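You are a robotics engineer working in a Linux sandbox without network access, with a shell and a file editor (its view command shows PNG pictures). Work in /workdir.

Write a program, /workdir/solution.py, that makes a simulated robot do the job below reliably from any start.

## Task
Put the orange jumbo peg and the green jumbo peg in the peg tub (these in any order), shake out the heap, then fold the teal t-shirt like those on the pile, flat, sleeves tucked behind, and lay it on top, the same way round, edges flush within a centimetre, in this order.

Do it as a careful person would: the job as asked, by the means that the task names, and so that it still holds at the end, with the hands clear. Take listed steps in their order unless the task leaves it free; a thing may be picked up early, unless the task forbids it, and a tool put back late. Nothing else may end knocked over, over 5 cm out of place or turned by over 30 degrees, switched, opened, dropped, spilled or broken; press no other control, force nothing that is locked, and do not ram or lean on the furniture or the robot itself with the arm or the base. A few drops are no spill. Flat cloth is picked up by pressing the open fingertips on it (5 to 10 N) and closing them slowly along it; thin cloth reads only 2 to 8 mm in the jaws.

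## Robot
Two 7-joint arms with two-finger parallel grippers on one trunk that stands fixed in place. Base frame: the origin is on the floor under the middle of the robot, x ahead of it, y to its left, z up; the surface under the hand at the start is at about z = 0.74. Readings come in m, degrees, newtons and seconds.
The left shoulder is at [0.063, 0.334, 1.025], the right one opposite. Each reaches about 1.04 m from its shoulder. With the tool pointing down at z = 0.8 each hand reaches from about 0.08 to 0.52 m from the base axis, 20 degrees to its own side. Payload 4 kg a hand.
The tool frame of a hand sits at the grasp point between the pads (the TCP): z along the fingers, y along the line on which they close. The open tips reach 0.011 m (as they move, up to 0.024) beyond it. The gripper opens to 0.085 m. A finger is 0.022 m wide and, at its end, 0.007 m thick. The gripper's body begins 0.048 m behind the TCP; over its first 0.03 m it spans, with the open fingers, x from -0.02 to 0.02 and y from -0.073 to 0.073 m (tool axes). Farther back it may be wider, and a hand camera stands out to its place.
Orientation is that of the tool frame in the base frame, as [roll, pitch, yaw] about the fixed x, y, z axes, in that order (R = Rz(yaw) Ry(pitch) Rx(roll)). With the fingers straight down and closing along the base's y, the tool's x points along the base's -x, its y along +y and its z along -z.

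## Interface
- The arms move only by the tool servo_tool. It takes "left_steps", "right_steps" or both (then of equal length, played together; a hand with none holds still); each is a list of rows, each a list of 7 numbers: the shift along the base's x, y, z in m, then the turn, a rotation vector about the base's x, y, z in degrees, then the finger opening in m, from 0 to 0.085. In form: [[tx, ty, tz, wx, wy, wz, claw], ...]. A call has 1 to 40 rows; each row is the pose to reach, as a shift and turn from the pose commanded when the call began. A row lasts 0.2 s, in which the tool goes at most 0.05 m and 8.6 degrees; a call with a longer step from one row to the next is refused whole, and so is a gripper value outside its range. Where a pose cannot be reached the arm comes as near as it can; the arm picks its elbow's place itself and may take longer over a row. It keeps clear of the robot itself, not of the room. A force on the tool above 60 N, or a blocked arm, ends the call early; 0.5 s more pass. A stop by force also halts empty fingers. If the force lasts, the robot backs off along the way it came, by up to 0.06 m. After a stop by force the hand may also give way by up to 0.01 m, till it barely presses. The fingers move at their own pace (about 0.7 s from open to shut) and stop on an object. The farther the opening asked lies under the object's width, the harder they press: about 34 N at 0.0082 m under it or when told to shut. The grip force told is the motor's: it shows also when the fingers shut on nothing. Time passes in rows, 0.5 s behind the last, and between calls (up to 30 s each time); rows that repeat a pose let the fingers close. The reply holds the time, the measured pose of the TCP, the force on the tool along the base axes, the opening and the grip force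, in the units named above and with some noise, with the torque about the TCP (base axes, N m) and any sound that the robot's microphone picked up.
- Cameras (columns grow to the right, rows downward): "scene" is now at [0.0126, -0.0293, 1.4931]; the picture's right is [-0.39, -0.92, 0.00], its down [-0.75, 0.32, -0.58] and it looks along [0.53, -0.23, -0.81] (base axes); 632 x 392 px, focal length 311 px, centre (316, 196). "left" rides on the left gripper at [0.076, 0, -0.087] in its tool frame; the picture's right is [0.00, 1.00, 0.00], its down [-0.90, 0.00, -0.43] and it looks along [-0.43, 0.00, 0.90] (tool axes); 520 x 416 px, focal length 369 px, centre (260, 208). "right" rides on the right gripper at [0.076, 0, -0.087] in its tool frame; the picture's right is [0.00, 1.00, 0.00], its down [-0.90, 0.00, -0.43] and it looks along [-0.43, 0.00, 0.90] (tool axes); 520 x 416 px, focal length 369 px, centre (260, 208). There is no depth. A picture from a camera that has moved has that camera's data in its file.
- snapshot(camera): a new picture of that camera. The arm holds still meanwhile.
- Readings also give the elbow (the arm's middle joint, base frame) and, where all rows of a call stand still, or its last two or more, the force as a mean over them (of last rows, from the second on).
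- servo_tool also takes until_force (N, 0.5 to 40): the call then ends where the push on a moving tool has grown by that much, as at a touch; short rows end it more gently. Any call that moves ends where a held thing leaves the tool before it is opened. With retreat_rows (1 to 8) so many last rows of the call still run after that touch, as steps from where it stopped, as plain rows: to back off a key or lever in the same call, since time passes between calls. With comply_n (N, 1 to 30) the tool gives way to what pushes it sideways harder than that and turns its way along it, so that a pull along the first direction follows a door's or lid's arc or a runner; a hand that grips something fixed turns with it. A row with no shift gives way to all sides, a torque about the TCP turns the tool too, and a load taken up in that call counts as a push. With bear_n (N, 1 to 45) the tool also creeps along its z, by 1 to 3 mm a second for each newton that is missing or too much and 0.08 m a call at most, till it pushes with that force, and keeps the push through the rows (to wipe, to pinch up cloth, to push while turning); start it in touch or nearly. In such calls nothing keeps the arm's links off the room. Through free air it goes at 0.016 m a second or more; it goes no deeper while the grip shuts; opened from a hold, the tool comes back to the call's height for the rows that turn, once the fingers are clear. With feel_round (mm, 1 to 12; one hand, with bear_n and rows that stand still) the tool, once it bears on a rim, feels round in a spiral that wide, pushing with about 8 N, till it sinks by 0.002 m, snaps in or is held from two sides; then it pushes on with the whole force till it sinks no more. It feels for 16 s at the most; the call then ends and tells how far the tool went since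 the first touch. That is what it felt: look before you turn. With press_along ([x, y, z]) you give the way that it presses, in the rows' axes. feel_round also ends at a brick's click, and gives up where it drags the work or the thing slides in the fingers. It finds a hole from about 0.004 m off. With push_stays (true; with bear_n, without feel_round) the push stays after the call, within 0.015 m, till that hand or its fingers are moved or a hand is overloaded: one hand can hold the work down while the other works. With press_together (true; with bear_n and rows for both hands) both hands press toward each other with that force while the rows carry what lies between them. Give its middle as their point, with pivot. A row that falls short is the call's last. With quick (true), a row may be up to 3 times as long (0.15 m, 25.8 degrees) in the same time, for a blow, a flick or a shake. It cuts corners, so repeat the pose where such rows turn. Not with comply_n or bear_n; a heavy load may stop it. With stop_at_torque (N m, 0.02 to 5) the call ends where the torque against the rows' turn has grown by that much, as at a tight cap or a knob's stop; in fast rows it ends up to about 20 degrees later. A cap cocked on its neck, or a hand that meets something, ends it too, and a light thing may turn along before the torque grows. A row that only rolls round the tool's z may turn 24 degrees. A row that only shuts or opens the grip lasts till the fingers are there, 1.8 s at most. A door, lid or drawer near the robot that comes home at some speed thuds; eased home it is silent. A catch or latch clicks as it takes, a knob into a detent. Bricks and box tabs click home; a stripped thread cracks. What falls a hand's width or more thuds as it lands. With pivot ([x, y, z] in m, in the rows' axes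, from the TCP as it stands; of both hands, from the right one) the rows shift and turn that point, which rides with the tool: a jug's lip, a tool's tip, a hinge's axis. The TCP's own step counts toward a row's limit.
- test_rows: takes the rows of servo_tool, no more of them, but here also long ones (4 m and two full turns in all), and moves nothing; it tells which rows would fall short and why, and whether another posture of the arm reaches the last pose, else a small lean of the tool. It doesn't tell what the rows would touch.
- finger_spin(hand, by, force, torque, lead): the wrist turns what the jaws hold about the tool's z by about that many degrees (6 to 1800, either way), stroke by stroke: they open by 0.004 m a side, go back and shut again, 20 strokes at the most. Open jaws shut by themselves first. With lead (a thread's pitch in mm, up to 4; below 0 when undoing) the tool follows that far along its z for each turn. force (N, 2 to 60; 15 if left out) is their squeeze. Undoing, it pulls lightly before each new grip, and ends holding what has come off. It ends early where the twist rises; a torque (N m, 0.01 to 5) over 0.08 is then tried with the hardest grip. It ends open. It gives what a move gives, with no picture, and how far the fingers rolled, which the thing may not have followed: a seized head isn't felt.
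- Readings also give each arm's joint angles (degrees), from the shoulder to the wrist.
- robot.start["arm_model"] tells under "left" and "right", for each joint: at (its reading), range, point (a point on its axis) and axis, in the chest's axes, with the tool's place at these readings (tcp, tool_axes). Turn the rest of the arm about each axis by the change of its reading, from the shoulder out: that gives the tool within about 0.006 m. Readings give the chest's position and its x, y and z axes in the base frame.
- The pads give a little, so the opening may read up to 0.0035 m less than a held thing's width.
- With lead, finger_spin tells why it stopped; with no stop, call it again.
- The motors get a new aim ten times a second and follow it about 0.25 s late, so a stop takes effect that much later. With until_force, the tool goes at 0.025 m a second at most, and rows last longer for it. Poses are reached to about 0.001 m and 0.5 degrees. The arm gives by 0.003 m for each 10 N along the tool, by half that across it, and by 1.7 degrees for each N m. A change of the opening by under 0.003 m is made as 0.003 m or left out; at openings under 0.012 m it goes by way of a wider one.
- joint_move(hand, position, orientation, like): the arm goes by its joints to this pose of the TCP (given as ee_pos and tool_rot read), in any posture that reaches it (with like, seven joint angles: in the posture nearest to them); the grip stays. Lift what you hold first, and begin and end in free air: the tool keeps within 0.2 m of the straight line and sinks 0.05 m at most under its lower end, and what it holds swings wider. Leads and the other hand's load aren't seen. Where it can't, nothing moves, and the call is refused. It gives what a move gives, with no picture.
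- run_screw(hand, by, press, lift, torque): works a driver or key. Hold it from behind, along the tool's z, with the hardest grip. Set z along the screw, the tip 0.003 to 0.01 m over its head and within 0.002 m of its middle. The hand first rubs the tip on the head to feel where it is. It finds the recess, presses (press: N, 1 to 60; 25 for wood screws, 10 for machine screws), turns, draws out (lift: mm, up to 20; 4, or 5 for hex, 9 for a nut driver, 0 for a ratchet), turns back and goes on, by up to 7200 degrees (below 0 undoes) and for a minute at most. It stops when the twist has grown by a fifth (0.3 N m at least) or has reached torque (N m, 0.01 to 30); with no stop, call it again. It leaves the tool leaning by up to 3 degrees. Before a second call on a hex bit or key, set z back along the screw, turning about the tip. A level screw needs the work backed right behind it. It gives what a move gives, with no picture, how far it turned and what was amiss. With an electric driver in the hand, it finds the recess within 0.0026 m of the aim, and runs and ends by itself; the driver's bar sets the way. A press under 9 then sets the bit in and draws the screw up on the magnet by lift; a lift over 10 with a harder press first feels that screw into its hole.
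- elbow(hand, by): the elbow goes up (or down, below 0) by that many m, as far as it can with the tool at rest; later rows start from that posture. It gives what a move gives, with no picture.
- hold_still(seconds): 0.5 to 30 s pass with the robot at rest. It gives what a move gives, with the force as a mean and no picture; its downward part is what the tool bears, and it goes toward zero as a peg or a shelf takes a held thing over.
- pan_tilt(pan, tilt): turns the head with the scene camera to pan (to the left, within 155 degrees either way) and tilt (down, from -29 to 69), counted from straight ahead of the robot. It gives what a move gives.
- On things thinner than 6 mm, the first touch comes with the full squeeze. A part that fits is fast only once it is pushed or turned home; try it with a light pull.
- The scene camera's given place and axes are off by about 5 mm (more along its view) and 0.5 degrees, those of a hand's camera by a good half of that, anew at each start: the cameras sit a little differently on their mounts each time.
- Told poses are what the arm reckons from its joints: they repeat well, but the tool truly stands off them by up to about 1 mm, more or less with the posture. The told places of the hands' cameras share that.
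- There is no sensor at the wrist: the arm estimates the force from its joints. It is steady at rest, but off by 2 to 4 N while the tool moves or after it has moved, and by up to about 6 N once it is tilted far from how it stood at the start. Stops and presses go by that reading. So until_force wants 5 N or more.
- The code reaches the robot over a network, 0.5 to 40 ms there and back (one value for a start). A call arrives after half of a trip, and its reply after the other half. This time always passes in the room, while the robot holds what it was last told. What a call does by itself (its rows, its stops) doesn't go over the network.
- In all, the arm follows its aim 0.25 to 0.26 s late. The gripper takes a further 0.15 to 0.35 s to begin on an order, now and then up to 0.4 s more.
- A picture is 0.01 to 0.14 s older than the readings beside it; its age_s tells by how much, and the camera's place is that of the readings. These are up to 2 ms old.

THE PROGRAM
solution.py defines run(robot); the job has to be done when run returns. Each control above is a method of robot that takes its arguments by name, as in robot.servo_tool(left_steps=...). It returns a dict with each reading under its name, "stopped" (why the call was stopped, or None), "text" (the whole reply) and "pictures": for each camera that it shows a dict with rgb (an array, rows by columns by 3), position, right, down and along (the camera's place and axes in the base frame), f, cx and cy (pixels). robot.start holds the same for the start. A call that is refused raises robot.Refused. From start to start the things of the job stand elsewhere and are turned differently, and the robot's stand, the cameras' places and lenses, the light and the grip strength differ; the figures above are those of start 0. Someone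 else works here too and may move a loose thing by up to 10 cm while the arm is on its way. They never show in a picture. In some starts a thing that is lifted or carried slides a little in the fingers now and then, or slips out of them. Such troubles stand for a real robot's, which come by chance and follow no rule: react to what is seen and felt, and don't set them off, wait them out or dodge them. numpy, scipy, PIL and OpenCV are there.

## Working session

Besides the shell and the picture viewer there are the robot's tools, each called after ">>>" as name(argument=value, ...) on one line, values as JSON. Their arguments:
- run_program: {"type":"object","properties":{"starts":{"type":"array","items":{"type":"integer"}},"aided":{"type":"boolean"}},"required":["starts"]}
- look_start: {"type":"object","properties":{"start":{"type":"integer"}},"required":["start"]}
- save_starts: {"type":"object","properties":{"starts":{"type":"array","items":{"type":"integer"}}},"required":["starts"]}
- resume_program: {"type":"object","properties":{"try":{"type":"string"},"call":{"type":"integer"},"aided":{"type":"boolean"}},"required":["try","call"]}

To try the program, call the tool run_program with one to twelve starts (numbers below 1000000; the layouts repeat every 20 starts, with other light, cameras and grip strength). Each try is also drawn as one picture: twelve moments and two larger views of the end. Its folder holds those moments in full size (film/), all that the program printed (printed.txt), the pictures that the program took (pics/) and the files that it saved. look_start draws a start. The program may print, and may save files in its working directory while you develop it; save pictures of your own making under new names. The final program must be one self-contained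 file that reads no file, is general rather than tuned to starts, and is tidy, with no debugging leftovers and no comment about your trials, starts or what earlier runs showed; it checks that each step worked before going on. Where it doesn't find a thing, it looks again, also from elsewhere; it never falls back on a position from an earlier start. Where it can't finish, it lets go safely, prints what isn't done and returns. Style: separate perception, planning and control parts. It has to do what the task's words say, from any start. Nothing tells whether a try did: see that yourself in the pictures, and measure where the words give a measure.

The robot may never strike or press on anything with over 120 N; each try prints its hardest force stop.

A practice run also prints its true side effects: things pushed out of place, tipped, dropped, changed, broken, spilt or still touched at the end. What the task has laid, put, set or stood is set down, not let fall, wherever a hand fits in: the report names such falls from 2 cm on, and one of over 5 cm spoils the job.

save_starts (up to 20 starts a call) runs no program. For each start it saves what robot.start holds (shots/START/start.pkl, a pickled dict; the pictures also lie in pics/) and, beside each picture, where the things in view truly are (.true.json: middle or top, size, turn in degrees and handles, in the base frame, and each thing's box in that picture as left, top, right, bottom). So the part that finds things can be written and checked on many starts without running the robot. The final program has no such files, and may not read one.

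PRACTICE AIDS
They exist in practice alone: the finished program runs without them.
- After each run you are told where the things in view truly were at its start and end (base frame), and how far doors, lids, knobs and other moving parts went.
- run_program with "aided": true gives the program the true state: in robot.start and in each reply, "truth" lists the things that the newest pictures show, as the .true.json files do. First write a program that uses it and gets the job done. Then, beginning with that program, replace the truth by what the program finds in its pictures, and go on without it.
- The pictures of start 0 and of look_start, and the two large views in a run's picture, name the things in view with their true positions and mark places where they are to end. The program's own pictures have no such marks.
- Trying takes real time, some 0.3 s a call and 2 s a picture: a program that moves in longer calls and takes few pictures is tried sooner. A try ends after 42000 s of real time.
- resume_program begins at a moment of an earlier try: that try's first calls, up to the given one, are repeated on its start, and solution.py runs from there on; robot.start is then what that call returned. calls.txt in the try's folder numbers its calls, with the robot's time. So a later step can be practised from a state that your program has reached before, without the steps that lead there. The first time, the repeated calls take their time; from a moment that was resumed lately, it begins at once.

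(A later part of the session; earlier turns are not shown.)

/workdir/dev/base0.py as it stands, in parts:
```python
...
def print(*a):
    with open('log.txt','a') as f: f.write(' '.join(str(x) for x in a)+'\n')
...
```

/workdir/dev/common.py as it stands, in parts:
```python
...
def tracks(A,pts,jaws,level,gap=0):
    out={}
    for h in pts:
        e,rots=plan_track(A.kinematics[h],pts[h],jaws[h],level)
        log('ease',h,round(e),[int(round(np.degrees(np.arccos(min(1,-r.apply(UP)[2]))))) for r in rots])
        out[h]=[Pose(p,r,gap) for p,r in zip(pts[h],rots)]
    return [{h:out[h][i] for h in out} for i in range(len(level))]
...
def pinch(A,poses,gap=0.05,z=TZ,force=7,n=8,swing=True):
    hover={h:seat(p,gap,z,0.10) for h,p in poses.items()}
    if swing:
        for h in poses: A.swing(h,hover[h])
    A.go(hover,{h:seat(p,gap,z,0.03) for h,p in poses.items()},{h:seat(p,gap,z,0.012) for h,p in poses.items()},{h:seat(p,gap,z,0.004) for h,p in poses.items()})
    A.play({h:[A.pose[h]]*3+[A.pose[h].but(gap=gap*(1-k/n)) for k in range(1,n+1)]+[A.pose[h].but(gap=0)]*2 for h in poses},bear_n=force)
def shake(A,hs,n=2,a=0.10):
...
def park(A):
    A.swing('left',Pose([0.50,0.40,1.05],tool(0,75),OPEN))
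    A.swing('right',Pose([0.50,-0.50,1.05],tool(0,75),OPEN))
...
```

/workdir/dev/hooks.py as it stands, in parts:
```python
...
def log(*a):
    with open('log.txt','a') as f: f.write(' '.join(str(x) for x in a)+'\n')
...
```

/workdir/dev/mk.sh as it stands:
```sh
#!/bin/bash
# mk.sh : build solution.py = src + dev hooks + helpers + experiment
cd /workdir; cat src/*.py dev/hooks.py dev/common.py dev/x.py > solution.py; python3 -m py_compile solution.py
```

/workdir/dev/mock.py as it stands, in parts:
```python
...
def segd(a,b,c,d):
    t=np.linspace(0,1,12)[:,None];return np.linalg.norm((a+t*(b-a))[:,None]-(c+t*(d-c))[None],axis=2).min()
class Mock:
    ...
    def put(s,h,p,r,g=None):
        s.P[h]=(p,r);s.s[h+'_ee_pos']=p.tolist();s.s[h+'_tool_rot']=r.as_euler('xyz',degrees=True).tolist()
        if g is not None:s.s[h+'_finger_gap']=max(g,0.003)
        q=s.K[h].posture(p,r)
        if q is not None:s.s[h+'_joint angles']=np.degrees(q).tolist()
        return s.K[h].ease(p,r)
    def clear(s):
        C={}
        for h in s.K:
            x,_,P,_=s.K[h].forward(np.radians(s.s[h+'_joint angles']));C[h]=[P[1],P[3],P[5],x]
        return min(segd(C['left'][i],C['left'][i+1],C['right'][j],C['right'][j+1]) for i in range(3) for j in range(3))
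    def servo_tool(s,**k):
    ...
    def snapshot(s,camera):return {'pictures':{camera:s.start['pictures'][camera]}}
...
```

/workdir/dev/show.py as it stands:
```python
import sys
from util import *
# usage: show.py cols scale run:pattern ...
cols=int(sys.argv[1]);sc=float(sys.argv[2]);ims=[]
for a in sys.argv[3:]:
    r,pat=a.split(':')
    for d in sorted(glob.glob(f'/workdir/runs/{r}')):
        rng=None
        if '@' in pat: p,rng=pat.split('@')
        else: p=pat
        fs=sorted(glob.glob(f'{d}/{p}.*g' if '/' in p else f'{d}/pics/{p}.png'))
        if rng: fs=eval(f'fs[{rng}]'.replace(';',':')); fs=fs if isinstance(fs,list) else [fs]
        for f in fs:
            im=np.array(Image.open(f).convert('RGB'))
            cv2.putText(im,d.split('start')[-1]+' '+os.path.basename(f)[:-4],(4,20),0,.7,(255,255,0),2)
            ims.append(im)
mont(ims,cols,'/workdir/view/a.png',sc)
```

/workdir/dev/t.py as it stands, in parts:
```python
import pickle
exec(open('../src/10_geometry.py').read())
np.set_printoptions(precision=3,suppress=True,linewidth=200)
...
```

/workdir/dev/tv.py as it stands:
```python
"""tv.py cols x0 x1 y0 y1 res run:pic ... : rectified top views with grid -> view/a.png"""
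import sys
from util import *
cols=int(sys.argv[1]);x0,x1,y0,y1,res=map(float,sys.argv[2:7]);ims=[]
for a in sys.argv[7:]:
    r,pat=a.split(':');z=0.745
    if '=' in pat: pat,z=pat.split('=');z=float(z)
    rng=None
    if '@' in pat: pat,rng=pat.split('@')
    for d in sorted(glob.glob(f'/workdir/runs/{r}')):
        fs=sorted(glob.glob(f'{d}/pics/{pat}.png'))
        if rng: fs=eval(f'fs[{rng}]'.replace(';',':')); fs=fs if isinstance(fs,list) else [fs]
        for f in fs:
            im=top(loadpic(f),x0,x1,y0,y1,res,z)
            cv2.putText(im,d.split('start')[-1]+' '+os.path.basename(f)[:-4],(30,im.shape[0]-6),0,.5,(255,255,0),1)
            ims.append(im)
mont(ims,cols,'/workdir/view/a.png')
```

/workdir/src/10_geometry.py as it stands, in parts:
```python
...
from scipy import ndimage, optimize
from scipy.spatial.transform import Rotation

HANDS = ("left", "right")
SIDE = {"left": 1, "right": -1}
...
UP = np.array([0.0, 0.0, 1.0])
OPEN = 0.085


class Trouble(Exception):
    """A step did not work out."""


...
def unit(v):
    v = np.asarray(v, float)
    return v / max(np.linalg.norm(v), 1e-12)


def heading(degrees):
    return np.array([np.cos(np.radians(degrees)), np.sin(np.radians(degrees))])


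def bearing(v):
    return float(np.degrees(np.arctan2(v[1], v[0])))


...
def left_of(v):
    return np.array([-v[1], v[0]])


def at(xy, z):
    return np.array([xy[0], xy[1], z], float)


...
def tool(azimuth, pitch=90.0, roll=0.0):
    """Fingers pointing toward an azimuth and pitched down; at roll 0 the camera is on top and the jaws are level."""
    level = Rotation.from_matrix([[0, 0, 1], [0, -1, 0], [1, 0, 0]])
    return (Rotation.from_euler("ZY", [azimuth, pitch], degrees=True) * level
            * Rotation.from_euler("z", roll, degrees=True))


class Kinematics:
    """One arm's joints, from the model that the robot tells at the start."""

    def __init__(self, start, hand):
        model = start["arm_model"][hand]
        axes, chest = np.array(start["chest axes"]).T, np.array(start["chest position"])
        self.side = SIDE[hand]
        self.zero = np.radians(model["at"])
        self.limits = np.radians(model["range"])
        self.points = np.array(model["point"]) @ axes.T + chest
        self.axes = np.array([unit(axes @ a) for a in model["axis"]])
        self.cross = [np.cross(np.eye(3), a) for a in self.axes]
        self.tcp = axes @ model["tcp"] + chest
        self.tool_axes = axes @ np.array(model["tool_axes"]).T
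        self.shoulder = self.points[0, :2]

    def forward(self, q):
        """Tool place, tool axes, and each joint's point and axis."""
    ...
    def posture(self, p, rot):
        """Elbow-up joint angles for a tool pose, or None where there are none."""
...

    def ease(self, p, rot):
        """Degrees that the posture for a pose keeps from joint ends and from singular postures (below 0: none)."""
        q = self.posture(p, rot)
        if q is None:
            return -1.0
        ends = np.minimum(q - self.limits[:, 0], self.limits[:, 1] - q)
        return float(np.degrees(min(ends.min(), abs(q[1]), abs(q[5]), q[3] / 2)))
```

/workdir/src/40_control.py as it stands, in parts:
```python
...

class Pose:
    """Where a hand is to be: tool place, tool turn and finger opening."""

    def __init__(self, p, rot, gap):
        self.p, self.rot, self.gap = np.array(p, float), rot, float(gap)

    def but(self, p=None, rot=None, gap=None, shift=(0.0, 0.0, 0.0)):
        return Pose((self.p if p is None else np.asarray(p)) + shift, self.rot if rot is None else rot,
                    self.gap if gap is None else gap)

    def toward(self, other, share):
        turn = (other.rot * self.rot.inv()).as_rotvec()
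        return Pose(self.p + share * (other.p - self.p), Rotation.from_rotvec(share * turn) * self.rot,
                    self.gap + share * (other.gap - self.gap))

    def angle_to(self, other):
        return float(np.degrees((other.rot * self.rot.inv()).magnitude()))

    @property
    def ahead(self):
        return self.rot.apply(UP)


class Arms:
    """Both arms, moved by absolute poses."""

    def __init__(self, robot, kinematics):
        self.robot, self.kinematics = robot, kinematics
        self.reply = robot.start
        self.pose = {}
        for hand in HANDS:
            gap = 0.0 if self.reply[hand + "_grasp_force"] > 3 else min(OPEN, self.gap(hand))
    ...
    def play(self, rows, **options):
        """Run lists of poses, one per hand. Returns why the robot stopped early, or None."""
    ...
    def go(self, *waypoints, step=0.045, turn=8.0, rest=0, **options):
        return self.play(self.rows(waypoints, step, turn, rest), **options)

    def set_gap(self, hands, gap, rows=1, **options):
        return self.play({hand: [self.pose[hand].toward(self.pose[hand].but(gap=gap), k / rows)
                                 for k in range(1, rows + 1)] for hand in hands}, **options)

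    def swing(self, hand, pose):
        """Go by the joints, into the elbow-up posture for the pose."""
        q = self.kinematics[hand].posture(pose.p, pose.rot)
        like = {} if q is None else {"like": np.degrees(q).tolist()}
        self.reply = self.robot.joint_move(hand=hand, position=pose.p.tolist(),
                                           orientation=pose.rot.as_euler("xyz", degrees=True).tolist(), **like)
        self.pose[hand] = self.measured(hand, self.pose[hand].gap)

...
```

View /workdir/view/a.png

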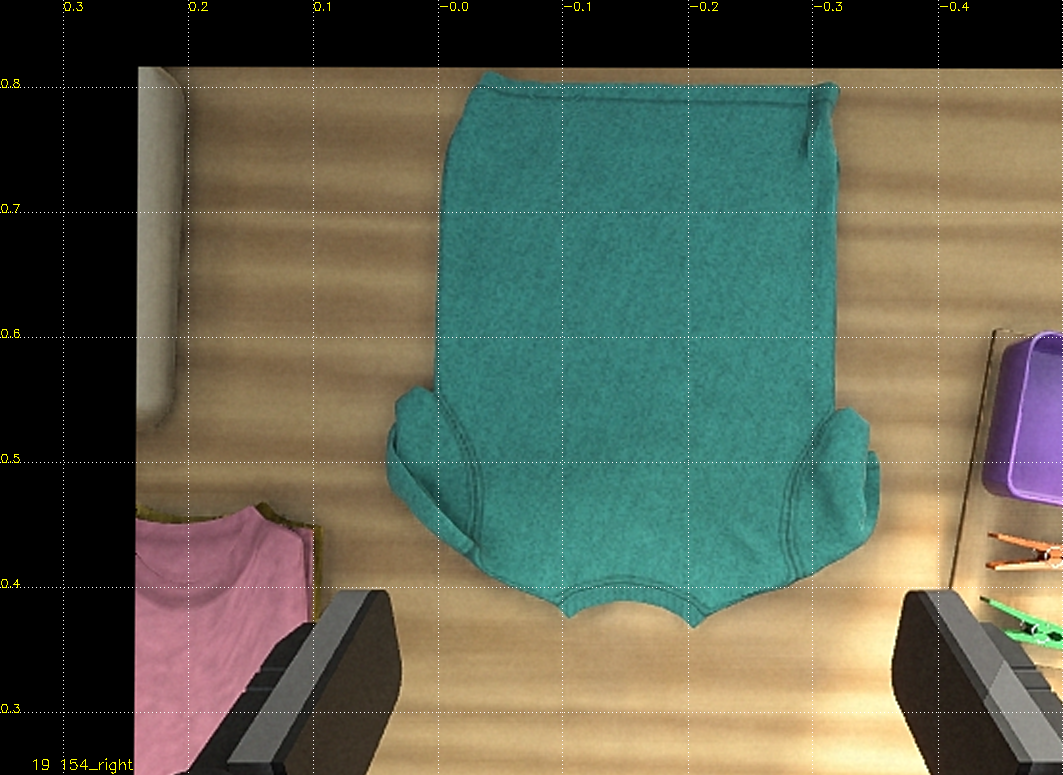

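```bash
cd /workdir; cat >> dev/common.py <<'EOF'
def look(A,robot,c,h='right',z=1.20,back=0.06):
    A.go({h:Pose([c[0]-back,c[1],z],tool(0,65),OPEN)})
    robot.snapshot(camera=h)
def home(A,hs=HANDS):
    A.go({h:Pose([0.50,-0.45 if h=='right' else 0.35,1.05],tool(0,75),OPEN) for h in hs})
def side_fold(A,robot,S,yf,gap=0.04,allow=0.007):
    W=[]
    for a in (0,45,90,135,165,180):
        w={}
        for h,p in S.items():
            r=p[1]-yf;s=np.sign(r)
            y=yf+r*np.cos(np.radians(a))+s*allow*a/180
            w[h]=np.array([p[0],y,0.765+0.008*(a>0)+0.75*abs(r)*np.sin(np.radians(a))])
        W.append(w)
    T=tracks(A,{h:[w[h] for w in W] for h in HANDS},{h:[90]*6 for h in HANDS},[1]*6)
    pinch(A,T[0],gap=gap,n=5)
    A.go(*T[1:],step=0.025);robot.snapshot(camera='scene')
    A.set_gap(HANDS,0.03)
    A.go({h:A.pose[h].but(shift=[0,0.0,0.05]) for h in HANDS},{h:A.pose[h].but(shift=[0,0.0,0.15],gap=OPEN) for h in HANDS})
EOF
cat > dev/x.py <<'EOF'
@dev
def run(robot):
    K={h:Kinematics(robot.start,h) for h in HANDS};A=Arms(robot,K)
    side_fold(A,robot,{'left':np.array([0.755,-0.018]),'right':np.array([0.46,0.005])},-0.069)
    park(A);look(A,robot,(0.58,-0.16));home(A)
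    side_fold(A,robot,{'right':np.array([0.755,-0.305]),'left':np.array([0.45,-0.325])},-0.245)
    park(A);look(A,robot,(0.58,-0.16));home(A);robot.snapshot(camera='scene')
EOF
dev/mk.sh; python3 dev/mock.py 19; grep ease /tmp/log.txt
```

```text
jm right [0.46, 0.0050000000000000044, 0.8617037572229609] ease 39 clear 0.087
t 1.5 rows 5 ease 14 clear 0.087 {'left': array([ 0.749, -0.018,  0.768]), 'right': array([0.46 , 0.005, 0.766])}
t 4.0 rows 10 ease 17 clear 0.099 {'left': array([ 0.749, -0.018,  0.768]), 'right': array([0.46 , 0.005, 0.766])}
t 6.9 rows 12 ease 18 clear 0.089 {'left': array([ 0.755, -0.113,  0.773]), 'right': array([ 0.46 , -0.136,  0.773])}
t 7.6 rows 1 ease 18 clear 0.108 {'left': array([ 0.755, -0.113,  0.773]), 'right': array([ 0.46 , -0.136,  0.773])}
t 9.1 rows 5 ease 12 clear 0.107 {'left': array([ 0.755, -0.113,  0.923]), 'right': array([ 0.46 , -0.136,  0.923])}
t 11.4 rows 9 ease 4 clear 0.551 {'right': array([ 0.52, -0.16,  1.2 ])}
t 13.5 rows 8 ease 4 clear 0.581 {'left': array([0.5 , 0.35, 1.05]), 'right': array([ 0.5 , -0.45,  1.05])}
jm right [0.755, -0.305, 0.8617037572229609] ease 15 clear 0.01
t 15.0 rows 5 ease 15 clear 0.01 {'left': array([ 0.441, -0.325,  0.768]), 'right': array([ 0.755, -0.305,  0.766])}
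t 17.5 rows 10 ease 18 clear 0.059 {'left': array([ 0.441, -0.325,  0.768]), 'right': array([ 0.755, -0.305,  0.766])}
t 20.4 rows 12 ease 16 clear 0.037 {'left': array([ 0.45 , -0.172,  0.773]), 'right': array([ 0.755, -0.192,  0.773])}
t 21.1 rows 1 ease 22 clear 0.121 {'left': array([ 0.45 , -0.172,  0.773]), 'right': array([ 0.755, -0.192,  0.773])}
t 22.6 rows 5 ease 14 clear 0.081 {'left': array([ 0.45 , -0.172,  0.923]), 'right': array([ 0.755, -0.192,  0.923])}
t 24.9 rows 9 ease 4 clear 0.551 {'right': array([ 0.52, -0.16,  1.2 ])}
t 27.0 rows 8 ease 4 clear 0.581 {'left': array([0.5 , 0.35, 1.05]), 'right': array([ 0.5 , -0.45,  1.05])}
mock done 27.0
ease left 16 [15, 20, 25, 30, 30, 30]
ease right 33 [0, 0, 0, 0, 0, 0]
ease left 16 [25, 20, 0, 0, 0, 0]
ease right 16 [0, 0, 0, 5, 5, 5]
```

```bash
cd /workdir; python3 - <<'EOF'
s=open('dev/common.py').read()
s=s.replace("r=p[1]-yf;s=np.sign(r)","yf=YF[h];r=p[1]-yf;s=np.sign(r)").replace("def side_fold(A,robot,S,yf,","def side_fold(A,robot,S,YF,")
open('dev/common.py','w').write(s)
EOF
cat > dev/x.py <<'EOF'
@dev
def run(robot):
    K={h:Kinematics(robot.start,h) for h in HANDS};A=Arms(robot,K)
    YF={'left':-0.069,'right':-0.245}
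    side_fold(A,robot,{'left':np.array([0.47,0.012]),'right':np.array([0.745,-0.303])},YF)
    home(A,['left']);look(A,robot,(0.58,-0.16));home(A)
    side_fold(A,robot,{'left':np.array([0.745,-0.02]),'right':np.array([0.46,-0.325])},YF)
    home(A,['left']);look(A,robot,(0.58,-0.16));home(A);robot.snapshot(camera='scene')
EOF
dev/mk.sh; python3 dev/mock.py 19; grep ease /tmp/log.txt
```

```text
t 6.9 rows 12 ease 18 clear 0.126 {'left': array([ 0.47 , -0.143,  0.773]), 'right': array([ 0.745, -0.194,  0.773])}
t 7.6 rows 1 ease 18 clear 0.129 {'left': array([ 0.47 , -0.143,  0.773]), 'right': array([ 0.745, -0.194,  0.773])}
t 9.1 rows 5 ease 8 clear 0.107 {'left': array([ 0.47 , -0.143,  0.923]), 'right': array([ 0.745, -0.194,  0.923])}
t 12.0 rows 12 ease 8 clear 0.149 {'left': array([0.5 , 0.35, 1.05])}
t 16.2 rows 8 ease 4 clear 0.545 {'left': array([0.5 , 0.35, 1.05]), 'right': array([ 0.5 , -0.45,  1.05])}
t 23.1 rows 12 ease 16 clear 0.144 {'left': array([ 0.745, -0.111,  0.773]), 'right': array([ 0.46 , -0.172,  0.773])}
t 23.8 rows 1 ease 16 clear 0.144 {'left': array([ 0.745, -0.111,  0.773]), 'right': array([ 0.46 , -0.172,  0.773])}
t 25.3 rows 5 ease 7 clear 0.144 {'left': array([ 0.745, -0.111,  0.923]), 'right': array([ 0.46 , -0.172,  0.923])}
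t 28.2 rows 12 ease 8 clear 0.162 {'left': array([0.5 , 0.35, 1.05])}
t 32.2 rows 8 ease 4 clear 0.545 {'left': array([0.5 , 0.35, 1.05]), 'right': array([ 0.5 , -0.45,  1.05])}
mock done 32.2
ease left 32 [0, 0, 0, 0, 0, 0]
ease right 18 [0, 0, 0, 0, 0, 0]
ease left 16 [15, 20, 20, 25, 25, 25]
ease right 27 [0, 0, 0, 0, 0, 0]
```

>>> resume_program(try="010_start19", call=123, aided=true)

```text
start 19: the program ran to its end; ended at 327 s after 25 calls; force stops 0; side effects: none; picture: runs/011_start19/film.png
truly, at the start (base frame, m): jumbo peg middle [0.431, -0.474, 0.756], turned -95.0 degrees; peg tub top [0.531, -0.491, 0.752], turned -100.0 degrees; jumbo peg middle [0.373, -0.464, 0.756], turned -106.0 degrees; teal t-shirt middle [0.451, -0.097, 0.772], its own corners (two of the hem, then the upper outer ends) [[0.455, -0.176, 0.741], [0.446, -0.104, 0.741], [0.549, -0.048, 0.741], [0.374, -0.152, 0.741]], the middle of its top edge [0.473, -0.013, 0.745], 20% lying open; folded pink t-shirt middle [0.357, 0.179, 0.771], turned -88.0 degrees; peg tub middle [0.531, -0.491, 0.77], turned -100.0 degrees; folded yellow t-shirt middle [0.367, 0.182, 0.75], turned -89.0 degrees; small wooden board middle [0.472, -0.481, 0.744], turned -100.0 degrees
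truly, at the end (base frame, m): jumbo peg middle [0.431, -0.474, 0.756], turned -95.0 degrees; peg tub top [0.531, -0.491, 0.752], turned -100.0 degrees; jumbo peg middle [0.373, -0.464, 0.756], turned -106.0 degrees; teal t-shirt middle [0.587, -0.156, 0.748], its own corners (two of the hem, then the upper outer ends) [[0.812, -0.081, 0.748], [0.793, -0.17, 0.759], [0.49, -0.206, 0.764], [0.503, -0.101, 0.778]], the middle of its top edge [0.393, -0.157, 0.742], 53% lying open; peg tub middle [0.531, -0.491, 0.77], turned -100.0 degrees; small wooden board middle [0.472, -0.481, 0.744], turned -100.0 degrees; washing tray middle [0.675, 0.316, 0.77], turned -92.0 degrees; folded pink t-shirt middle [0.357, 0.179, 0.771], turned -88.0 degrees; folded yellow t-shirt middle [0.367, 0.182, 0.75], turned -89.0 degrees; leaflet middle [0.694, 0.732, 1.193], turned -90.0 degrees
```

```bash
cd /workdir/dev; python3 tv.py 2 0.3 0.85 -0.42 0.12 0.0008 '011_start19:*right'; cut -c1-170 ../runs/011_start19/log.txt | head -42; tail -1 ../runs/011_start19/calls.txt
```

```text
ease left 32 [0, 0, 0, 0, 0, 0]
ease right 18 [0, 0, 0, 0, 0, 0]
#1 joint 0  t=265.6 real=2 
      l [0.47  0.012 0.862] F [1.8, -0.2, -0.4] gap 0.0851 0.1 q [ 37  38  -1  87   1  54 -38]
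#2 joint 0  t=269.6 real=5 
      r [ 0.745 -0.303  0.862] F [-1.8, 0.2, 0.4] gap 0.0851 0.1 q [ 2 63  0 36  0 82 -2]
#3 servo 5  t=271.2 real=10 
      l [0.47  0.012 0.765] F [0.6, 0.6, 1.3] gap 0.0405 0.2 q [ 37  48  -1  90   1  42 -38]
      r [ 0.745 -0.303  0.765] F [-0.7, -0.2, -0.2] gap 0.0395 0.0 q [ 2 68  0 42  0 70 -2]
#4 servo 10 {'bear_n': 7} t=280.5 real=87 
      l [0.471 0.009 0.766] F [0.6, -2.4, 6.9] gap 0.0076 4.4 q [ 37  47  -1  91   0  41 -38]
      r [ 0.747 -0.301  0.766] F [-1.6, 2.9, 7.1] gap 0.0047 4.9 q [ 2 68  0 42  0 70 -2]
#5 servo 12  t=283.6 real=115 
      l [ 0.469 -0.14   0.769] F [1.2, -1.1, 2.8] gap 0.0032 30.5 q [ 49  59   0  63   0  59 -49]
      r [ 0.744 -0.197  0.768] F [-1.6, 1.5, 3.7] gap 0.0032 30.7 q [ 11  70   1  36  -1  74 -11]
#6 snap scene own [ 0.811 -0.082  0.749  0.788 -0.213  0.752  0.521 -0.339  0.741  0.485 -0.097  0.772] neck [0.389, -0.155, 0.742] open 0.61 top 0.776
#7 servo 1  t=285.1 real=135 
      l [ 0.469 -0.14   0.768] F [0.2, -1.5, 0.9] gap 0.0304 0.1 q [ 49  59   0  63   0  59 -49]
      r [ 0.744 -0.196  0.768] F [-0.9, 3.3, 2.9] gap 0.03 0.1 q [ 11  70   1  36  -1  74 -11]
#8 servo 5  t=288.5 real=149  left hand out of reach, approached as far as the arm can: row 3 (row 3: the arm would meet the other arm; short by 0.007 m and 0.0 degrees)
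      l [ 0.469 -0.14   0.844] F [0.5, -1.1, -0.3] gap 0.0485 0.0 q [ 31  62 -48  58  42  76 -71]
      r [ 0.743 -0.196  0.85 ] F [0.2, 1.3, -1.3] gap 0.0481 0.0 q [ 11  66   1  30  -1  84 -11]
#9 servo 12  t=291.8 real=152 
      l [0.499 0.35  1.05 ] F [0.8, -0.9, 0.7] gap 0.0851 0.0 q [-58  23 -75  98  29  64 -24]
#10 servo 10  t=294.4 real=153 
      r [ 0.52 -0.16  1.2 ] F [-0.2, 0.3, -2.1] gap 0.0851 0.1 q [ 28   8   0  75  12  75 -28]
#11 snap right own [ 0.814 -0.093  0.749  0.787 -0.225  0.754  0.518 -0.338  0.741  0.501 -0.093  0.777] neck [0.39, -0.146, 0.742] open 0.61 top 0.778
#12 servo 8  t=297.3 real=156 
      l [0.499 0.35  1.05 ] F [0.6, -1.2, 0.1] gap 0.0851 0.1 q [-58  23 -75  98  29  64 -24]
      r [ 0.5   -0.449  1.051] F [-0.2, 1.5, -1.8] gap 0.0851 0.1 q [ -5  10  16  96 -10  60  24]
ease left 16 [15, 20, 20, 25, 25, 25]
ease right 27 [0, 0, 0, 0, 0, 0]
#13 joint 0  t=302.0 real=159 
      l [ 0.739 -0.02   0.863] F [1.5, -0.9, -0.2] gap 0.0851 0.2 q [ 30  65  -1  32   9  70 -33]
#14 joint 0  t=304.7 real=161 
      r [ 0.46  -0.325  0.862] F [-0.8, 1.0, -0.9] gap 0.0851 0.1 q [  1  26   0 111   0  42   0]
#15 servo 5  t=306.3 real=166 
      l [ 0.739 -0.019  0.768] F [0.2, -1.5, 1.3] gap 0.0395 0.1 q [ 30  70  -1  39   9  58 -34]
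      r [ 0.461 -0.325  0.766] F [-1.5, 0.5, 1.2] gap 0.0401 0.0 q [  1  38   0 115  -1  27   0]
#16 servo 10 {'bear_n': 7} t=310.8 real=206 
      l [ 0.744 -0.019  0.765] F [1.0, -0.6, 6.4] gap 0.0 22.3 q [ 30  71   0  37   9  59 -34]
      r [ 0.461 -0.324  0.766] F [-1.4, 1.9, 6.5] gap 0.0029 30.7 q [  1  38   0 115  -1  27   0]
148 326.5 s snapshot
```

View /workdir/view/a.png

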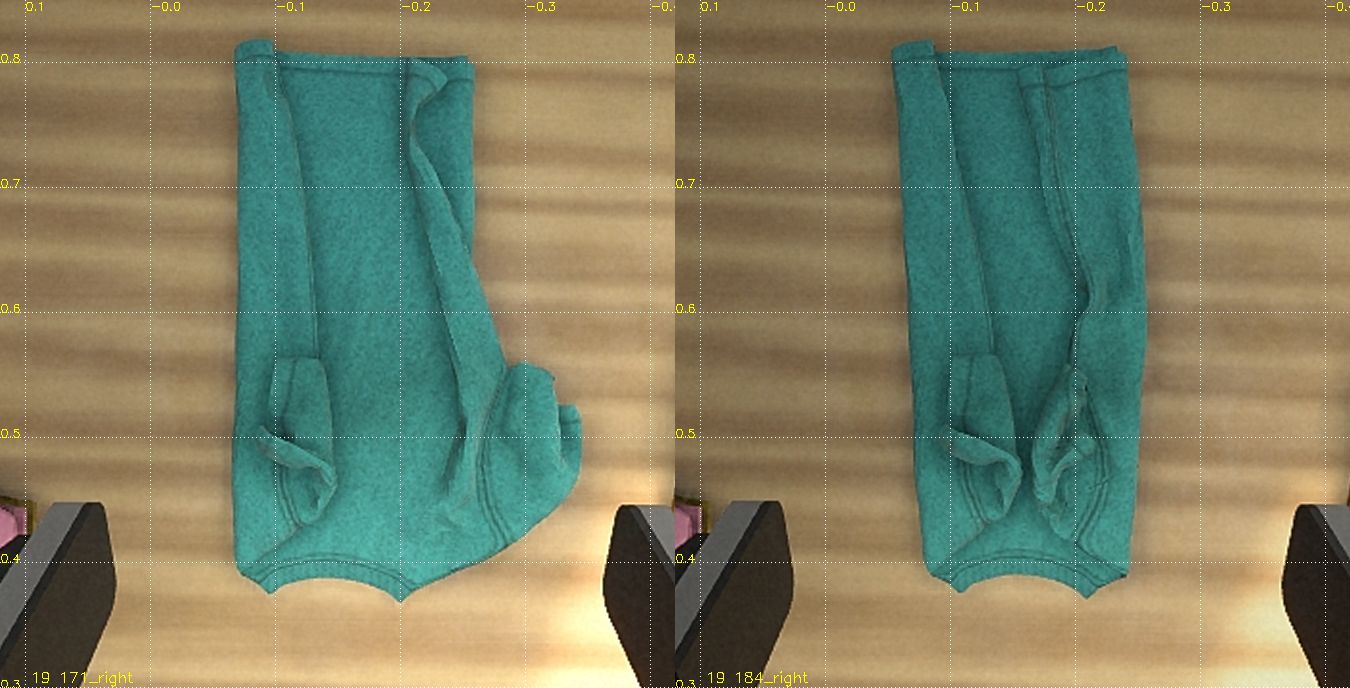

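```bash
cd /workdir; python3 - <<'EOF'
s=open('dev/common.py').read()
s=s.replace("for h in poses},bear_n=force)","for h in poses},bear_n=force,press_along=[0,0,-1])")
open('dev/common.py','w').write(s)
EOF
cat > dev/x.py <<'EOF'
@dev
def run(robot):
    K={h:Kinematics(robot.start,h) for h in HANDS};A=Arms(robot,K)
    S={'left':np.array([0.787,-0.067]),'right':np.array([0.783,-0.229])}
    E={'left':np.array([0.405,-0.086]),'right':np.array([0.405,-0.235])}
    AZ={'left':-25,'right':25};P={'left':55,'right':65}
    T=[]
    for a in (0,30,60,90,120,150,170,180):
        s=(1-np.cos(np.radians(a)))/2
        T.append({h:Pose(at(S[h]+s*(E[h]-S[h]),0.762+0.02*s+0.15*np.sin(np.radians(a))),tool(AZ[h],P[h]),0) for h in HANDS})
    pinch(A,T[0],gap=0.04,n=5)
    A.go(*T[1:],step=0.03);robot.snapshot(camera='scene')
    A.set_gap(HANDS,0.03)
    A.go({h:A.pose[h].but(shift=-0.05*A.pose[h].ahead) for h in HANDS},{h:A.pose[h].but(shift=[0,0.05*SIDE[h],0.15]) for h in HANDS})
    home(A);look(A,robot,(0.50,-0.16),z=1.05);home(A);robot.snapshot(camera='scene')
EOF
dev/mk.sh; python3 dev/mock.py 19; grep ease /tmp/log.txt
```

```text
jm right [0.7746869786922738, -0.23287642549819845, 0.86431908505827] ease 34 clear 0.169
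t 1.5 rows 5 ease 20 clear 0.169 {'left': array([ 0.776, -0.062,  0.768]), 'right': array([ 0.775, -0.233,  0.768])}
t 4.0 rows 10 ease 20 clear 0.169 {'left': array([ 0.776, -0.062,  0.768]), 'right': array([ 0.775, -0.233,  0.768])}
t 8.7 rows 21 ease -1 clear 0.149 {'left': array([ 0.405, -0.086,  0.782]), 'right': array([ 0.405, -0.235,  0.782])}
t 9.4 rows 1 ease -1 clear 0.157 {'left': array([ 0.405, -0.086,  0.782]), 'right': array([ 0.405, -0.235,  0.782])}
t 10.9 rows 5 ease -1 clear 0.159 {'left': array([ 0.405, -0.036,  0.932]), 'right': array([ 0.405, -0.285,  0.932])}
t 13.4 rows 10 ease 2 clear 0.302 {'left': array([0.5 , 0.35, 1.05]), 'right': array([ 0.5 , -0.45,  1.05])}
t 15.3 rows 7 ease 0 clear 0.507 {'right': array([ 0.44, -0.16,  1.05])}
t 17.2 rows 7 ease 0 clear 0.548 {'left': array([0.5 , 0.35, 1.05]), 'right': array([ 0.5 , -0.45,  1.05])}
mock done 17.2
```

```bash
cd /workdir; python3 - <<'EOF'
import pickle,numpy as np
s=pickle.load(open('shots/19/start.pkl','rb'))
print(s['arm_model']['left'])
c=open('src/40_control.py').read()
i=c.index('class Pose');j=c.index('class Arms')
pose=c[i:j];open('src/40_control.py','w').write(c[:i]+c[j:])
g=open('src/10_geometry.py').read()
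k=g.index('class Kinematics');g=g[:k]+pose+g[k:]
open('src/10_geometry.py','w').write(g)
EOF
python3 - <<'EOF'
import runpy,pickle,time,numpy as np
G=runpy.run_path('/workdir/src/10_geometry.py')
s=pickle.load(open('/workdir/shots/19/start.pkl','rb'));K=G['Kinematics'](s,'left')
t=time.time();r=G['tool'](0,80)
for i in range(200):K.ease([0.5,0.1,0.9],r)
print((time.time()-t)/200)
EOF
cd dev; python3 - <<'EOF'
from util import *
a=np.array(Image.open('../runs/011_start19/film/'+sorted(os.listdir('../runs/011_start19/film'))[2]).convert('RGB'));print(a.shape,os.listdir('../runs/011_start19/film'))
EOF
```

```text
{'at': [44.56, 21.3, -2.31, 82.27, 0.88, 76.42, 133.03], 'range': [[-175.0, 175.0], [-126.0, 126.0], [-175.0, 175.0], [2.0, 145.0], [-175.0, 175.0], [-117.0, 117.0], [-175.0, 175.0]], 'point': [[0.06, 0.33, -0.1284], [0.0638, 0.3338, 0.0], [0.1227, 0.2848, 0.196], [0.1725, 0.2268, 0.3921], [0.3063, 0.0744, 0.3434], [0.3765, -0.0009, 0.3186], [0.3765, -0.0011, 0.1511]], 'axis': [[0.0, 0.0, -1.0], [0.7017, 0.7125, 0.0], [0.2588, -0.2549, 0.9317], [0.7278, 0.6856, -0.0146], [0.6641, -0.71, -0.2343], [0.7304, 0.683, 0.0004], [0.0006, -0.0001, -1.0]], 'slides': [False, False, False, False, False, False, False], 'tcp': [0.3765, -0.0011, 0.0091], 'tool_axes': [[-1.0, -0.0009, -0.0006], [-0.0009, 1.0, -0.0001], [0.0006, -0.0001, -1.0]]}
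0.0002287459373474121
(400, 640, 3) ['10_327s.png', '00_217s.png', '07_302s.png', '09_314s.png', '01_229s.png', '05_271s.png', '06_284s.png', '04_257s.png', '11_327s.png', '02_241s.png', '08_314s.png', '03_241s.png']
```

```bash
cd /workdir; python3 - <<'EOF'
g=open('src/10_geometry.py').read()
i=g.index('    def ease(self, p, rot):')
g=g[:i]+'''    def ease(self, q):
        """Degrees that a posture keeps from joint ends and from singular postures."""
        ends = np.minimum(q - self.limits[:, 0], self.limits[:, 1] - q)
        return float(np.degrees(min(ends.min(), abs(q[1]) + 0.12, abs(q[5]), q[3] / 2)))

    def body(self, q):
        """Middles of the balls that stand for the arm and its hand; their radii are BALLS."""
        tcp, axes, points, _ = self.forward(q)
        links = [points[a] + share * (points[b] - points[a])
                 for a, b in ((1, 3), (3, 5)) for share in (0.25, 0.5, 0.75, 1.0)]
        return np.vstack([links, tcp + HAND_BALLS[:, :3] @ axes.T])


'''
g=g.replace('OPEN = 0.085\n','''OPEN = 0.085
HAND_BALLS = np.array([[0, 0, -0.25, 0.047], [0, 0, -0.19, 0.047], [0, 0, -0.13, 0.042],
                       [0, 0.03, -0.07, 0.03], [0, -0.03, -0.07, 0.03], [0, 0, -0.02, 0.02],
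                       [0.07, 0.03, -0.1, 0.025], [0.07, -0.03, -0.1, 0.025], [-0.06, 0, -0.11, 0.022]])
BALLS = np.r_[[0.055] * 4, [0.05] * 4, HAND_BALLS[:, 3]]
''')
open('src/10_geometry.py','w').write(g)
EOF
cat > src/30_planning.py <<'EOF'
# ---------------------------------------------------------------- planning

def tip_reach(gap):
    """How far the fingertips stand out beyond the tool point."""
    return 0.024 - 0.013 * (gap / OPEN) ** 2.3


class Stop:
    """A place for the fingertips, with the bearing that the jaws close along.

    With level set, both fingertips stay equally high. favour is the way that the fingers should best point.
    """

    def __init__(self, tip, jaws, level=False, favour=-UP, gap=0.0):
        self.tip, self.jaws, self.level, self.favour, self.gap = np.array(tip, float), jaws, level, unit(favour), gap

    def poses(self):
        for azimuth in (self.jaws + 90, self.jaws - 90):
            upright = tool(azimuth)
            if self.level:
                leans = [(lean, azimuth) for lean in range(-55, 56, 5)]
            else:
                leans = [(0, 0)] + [(lean, azimuth + k) for lean in (15, 30, 45, 60, 75) for k in range(0, 360, 45)]
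            for lean, toward in leans:
                rot = Rotation.from_rotvec(np.radians(lean) * at(-left_of(heading(toward)), 0.0)) * upright
                yield Pose(self.tip - tip_reach(self.gap) * rot.apply(UP), rot, self.gap)


def options_at(kinematics, stop, floor):
    """The poses that reach a stop, with their postures, bodies and costs."""
    found = []
    for pose in stop.poses():
        q = kinematics.posture(pose.p, pose.rot)
        if q is None:
            continue
        body = kinematics.body(q)
        low = np.delete(body[:, 2] - BALLS, 13).min() - floor
        cost = (0.02 * np.degrees(np.arccos(np.clip(pose.ahead @ stop.favour, -1, 1))) + 0.002 * abs(np.degrees(q[6]))
                + 0.2 * max(0.0, 15 - kinematics.ease(q)) + 200 * max(0.0, 0.008 - low))
        found.append((pose, q, body, cost))
    return found


def plan_tracks(kinematics, stops, floor):
    """Tool poses that take one hand or both through their stops with ease and clear of each other.

    stops is a list of dicts of hand: stop. Returns the cost and a like list of poses, or (inf, None).
    """
    hands = list(stops[0])
    total, trail, before = None, [], None
    for stop in stops:
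        options = [options_at(kinematics[hand], stop[hand], floor) for hand in hands]
        if not all(options):
            return np.inf, None
        costs = [np.array([o[3] for o in each]) for each in options]
        here = costs[0]
        if len(hands) == 2:
            a, b = (np.array([o[2] for o in each], np.float32) for each in options)
            apart = distance.cdist(a.reshape(-1, 3), b.reshape(-1, 3)).reshape(len(a), len(BALLS), len(b), len(BALLS))
            room = (apart - BALLS[:, None, None] - BALLS).min((1, 3))
            here = costs[0][:, None] + costs[1] + 60 * np.maximum(0.0, 0.04 - room) + 300 * np.maximum(0.0, 0.01 - room)
        picks = []
        if before:
            for axis, (old, new) in enumerate(zip(before, options)):
                joints = [np.degrees([o[1][4:] for o in each]) for each in (old, new)]
                turns = [np.array([o[0].rot.as_quat() for o in each]) for each in (old, new)]
                angle = np.degrees(2 * np.arccos(np.clip(np.abs(turns[0] @ turns[1].T), 0, 1)))
                jump = np.abs(joints[0][:, None] - joints[1]).max(2)
                step = (angle / 40) ** 2 + 100 * (jump > 110)
                ways = np.moveaxis(total, axis, -1)[..., None] + step
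                picks.append(np.moveaxis(ways.argmin(-2), -1, axis))
                total = np.moveaxis(ways.min(-2), -1, axis)
            here = here + total
        total, before = here, options
        trail.append((options, picks))
    index = list(np.unravel_index(total.argmin(), total.shape))
    track = []
    for options, picks in reversed(trail):
        track.append({hand: each[k][0] for hand, each, k in zip(hands, options, index)})
        for axis in reversed(range(len(picks))):
            index[axis] = picks[axis][tuple(index)]
    return float(total.min()) / len(stops), track[::-1]


EOF
sed -i 's/^from scipy.spatial.transform import Rotation/from scipy.spatial import distance\nfrom scipy.spatial.transform import Rotation/' src/10_geometry.py
python3 - <<'EOF'
s=open('/workdir/dev/mock.py').read()
s=s.replace("return s.K[h].ease(p,r)","return -1 if q is None else s.K[h].ease(q)")
s=s.replace("""            x,_,P,_=s.K[h].forward(np.radians(s.s[h+'_joint angles']));C[h]=[P[1],P[3],P[5],x]
        return min(segd(C['left'][i],C['left'][i+1],C['right'][j],C['right'][j+1]) for i in range(3) for j in range(3))""","""            C[h]=s.K[h].body(np.radians(s.s[h+'_joint angles']))
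        return (G['distance'].cdist(C['left'],C['right'])-G['BALLS'][:,None]-G['BALLS']).min()""").replace("c<0.17","c<0.03")
open('/workdir/dev/mock.py','w').write(s)
EOF
cat > dev/common.py <<'EOF'
TZ=0.74
def plan(A,stops):
    c,T=plan_tracks(A.kinematics,stops,TZ)
    log('plan',round(c,2),*[f"{h}:{[(int(round(np.degrees(np.arccos(min(1,-t[h].ahead[2]))))),int(bearing(t[h].ahead))) for t in T]}" for h in T[0]])
    return T
def tip(pose): return pose.p+pose.ahead*tip_reach(pose.gap)
def seat(pose,gap,z,clear):
    a=pose.ahead;x=pose.rot.apply([1,0,0])
    t=at(tip(pose),z+0.011*abs(x[2])+clear)
    return Pose(t-a*tip_reach(gap),pose.rot,gap)
def pinch(A,poses,gap=0.05,z=TZ,force=7,n=8,swing=True):
    hover={h:seat(p,gap,z,0.10) for h,p in poses.items()}
    if swing:
        for h in poses: A.swing(h,hover[h])
    A.go(hover,{h:seat(p,gap,z,0.03) for h,p in poses.items()},{h:seat(p,gap,z,0.012) for h,p in poses.items()},{h:seat(p,gap,z,0.004) for h,p in poses.items()})
    A.play({h:[A.pose[h]]*3+[A.pose[h].but(gap=gap*(1-k/n)) for k in range(1,n+1)]+[A.pose[h].but(gap=0)]*2 for h in poses},bear_n=force,press_along=[0,0,-1])
def shake(A,hs,n=2,a=0.10):
    A.play({h:[A.pose[h].but(shift=[0,0,-a]),A.pose[h]]*n+[A.pose[h]]*2 for h in hs},quick=True)
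def park(A,hs=HANDS):
    for h in hs: A.swing(h,Pose([0.50,0.40 if h=='left' else -0.5,1.05],tool(0,75),OPEN))
def look(A,robot,c,h='right',z=1.20,back=0.06):
    A.go({h:Pose([c[0]-back,c[1],z],tool(0,65),OPEN)})
    robot.snapshot(camera=h)
def home(A,hs=HANDS):
    A.go({h:Pose([0.50,-0.45 if h=='right' else 0.35,1.05],tool(0,75),OPEN) for h in hs})
def release(A,hs=HANDS,gap=0.03):
    A.set_gap(hs,gap)
    A.go({h:A.pose[h].but(shift=-0.05*A.pose[h].ahead) for h in hs},{h:A.pose[h].but(shift=[0,0.04*SIDE[h],0.13]) for h in hs})
EOF
cat > dev/x.py <<'EOF'
@dev
def run(robot):
    K={h:Kinematics(robot.start,h) for h in HANDS};A=Arms(robot,K)
    S={'left':np.array([0.787,-0.067]),'right':np.array([0.783,-0.229])}
    E={'left':np.array([0.405,-0.086]),'right':np.array([0.405,-0.235])}
    J={'left':65,'right':115}
    W=[]
    for a in (0,30,60,90,120,150,170,180):
        s=(1-np.cos(np.radians(a)))/2
        W.append({h:Stop(at(S[h]+s*(E[h]-S[h]),0.745+0.02*s+0.15*np.sin(np.radians(a))),J[h],a==0,[s,0,-1]) for h in HANDS})
    T=plan(A,W)
    pinch(A,T[0],gap=0.04,n=5)
    A.go(*T[1:],step=0.03);robot.snapshot(camera='scene')
    release(A)
    home(A);look(A,robot,(0.50,-0.16),z=1.08);home(A);robot.snapshot(camera='scene')
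EOF
dev/mk.sh; time python3 dev/mock.py 19; grep plan /tmp/log.txt
```

```text
mock done 17.2
plan 1.08 left:[(30, -25), (30, -25), (30, -25), (30, -25), (30, -25), (30, -25), (30, -25), (30, -25)] right:[(5, 25), (15, 25), (15, 25), (15, 25), (15, 25), (15, 25), (0, 26), (0, 26)]
real	0m1.213s
user	0m1.256s
sys	0m0.123s
```

>>> resume_program(try="011_start19", call=148, aided=true)

```text
start 19: the program ran to its end; ended at 362 s after 13 calls; force stops 0; side effects: none; picture: runs/012_start19/film.png
truly, at the start (base frame, m): jumbo peg middle [0.431, -0.474, 0.756], turned -95.0 degrees; peg tub top [0.531, -0.491, 0.752], turned -100.0 degrees; jumbo peg middle [0.373, -0.464, 0.756], turned -106.0 degrees; teal t-shirt middle [0.451, -0.097, 0.772], its own corners (two of the hem, then the upper outer ends) [[0.455, -0.176, 0.741], [0.446, -0.104, 0.741], [0.549, -0.048, 0.741], [0.374, -0.152, 0.741]], the middle of its top edge [0.473, -0.013, 0.745], 20% lying open; folded pink t-shirt middle [0.357, 0.179, 0.771], turned -88.0 degrees; peg tub middle [0.531, -0.491, 0.77], turned -100.0 degrees; folded yellow t-shirt middle [0.367, 0.182, 0.75], turned -89.0 degrees; small wooden board middle [0.472, -0.481, 0.744], turned -100.0 degrees
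truly, at the end (base frame, m): jumbo peg middle [0.431, -0.474, 0.756], turned -95.0 degrees; peg tub top [0.531, -0.491, 0.752], turned -100.0 degrees; jumbo peg middle [0.373, -0.464, 0.756], turned -106.0 degrees; teal t-shirt middle [0.469, -0.16, 0.755], its own corners (two of the hem, then the upper outer ends) [[0.425, -0.111, 0.773], [0.386, -0.182, 0.779], [0.481, -0.2, 0.763], [0.468, -0.102, 0.757]], the middle of its top edge [0.397, -0.157, 0.742], 24% lying open; peg tub middle [0.531, -0.491, 0.77], turned -100.0 degrees; small wooden board middle [0.472, -0.481, 0.744], turned -100.0 degrees; washing tray middle [0.675, 0.316, 0.77], turned -92.0 degrees; folded pink t-shirt middle [0.357, 0.179, 0.771], turned -88.0 degrees; folded yellow t-shirt middle [0.367, 0.182, 0.75], turned -89.0 degrees; leaflet middle [0.694, 0.732, 1.193], turned -90.0 degrees
```

```bash
cd /workdir/dev; python3 show.py 3 1 '012_start19:*'; cut -c1-170 ../runs/012_start19/log.txt | sed -n 5,20p; tail -1 ../runs/012_start19/calls.txt
```

```text
      r [ 0.781 -0.23   0.862] F [-1.4, -0.3, -1.5] gap 0.0851 0.0 q [ 8 67  2 26 -4 82 18]
#3 servo 5  t=336.4 real=11 
      l [ 0.776 -0.062  0.769] F [-0.9, -0.8, 1.3] gap 0.0405 0.2 q [29 67  0 53  3 30 -7]
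      r [ 0.781 -0.23   0.768] F [-0.9, 0.6, -0.3] gap 0.0405 0.1 q [ 8 71  2 34 -4 70 19]
#4 servo 10 {'bear_n': 7, 'press_along': [0, 0, -1]} t=345.7 real=110 
      l [ 0.776 -0.066  0.769] F [0.0, -3.5, 6.4] gap 0.0065 3.3 q [29 67  0 52  3 30 -7]
      r [ 0.782 -0.227  0.768] F [-3.2, 3.0, 7.2] gap 0.0055 5.7 q [ 8 72  2 34 -4 70 19]
#5 servo 21  t=350.5 real=163 
      l [ 0.394 -0.077  0.779] F [2.9, -1.8, 2.5] gap 0.0036 30.5 q [ 80  44  28 118   8  -2 -46]
      r [ 0.404 -0.238  0.782] F [0.0, 1.3, 0.7] gap 0.0047 3.4 q [ 16  33   1 123  -1  24  11]
#6 snap scene own [ 0.433 -0.1    0.761  0.404 -0.188  0.776  0.48  -0.201  0.763  0.467 -0.102  0.756] neck [0.397, -0.157, 0.742] open 0.24 top 0.781
#7 servo 1  t=351.9 real=179 
      l [ 0.394 -0.077  0.778] F [2.2, -0.4, 0.7] gap 0.0296 0.0 q [ 80  44  28 118   8  -2 -46]
      r [ 0.404 -0.238  0.783] F [-0.4, 1.1, 0.1] gap 0.03 0.1 q [ 16  33   1 123  -1  24  11]
#8 servo 5  t=353.6 real=192 
      l [ 0.395 -0.036  0.908] F [0.2, -0.9, -1.8] gap 0.0296 0.1 q [ 81  23  31 118  11  16 -40]
161 361.9 s snapshot
```

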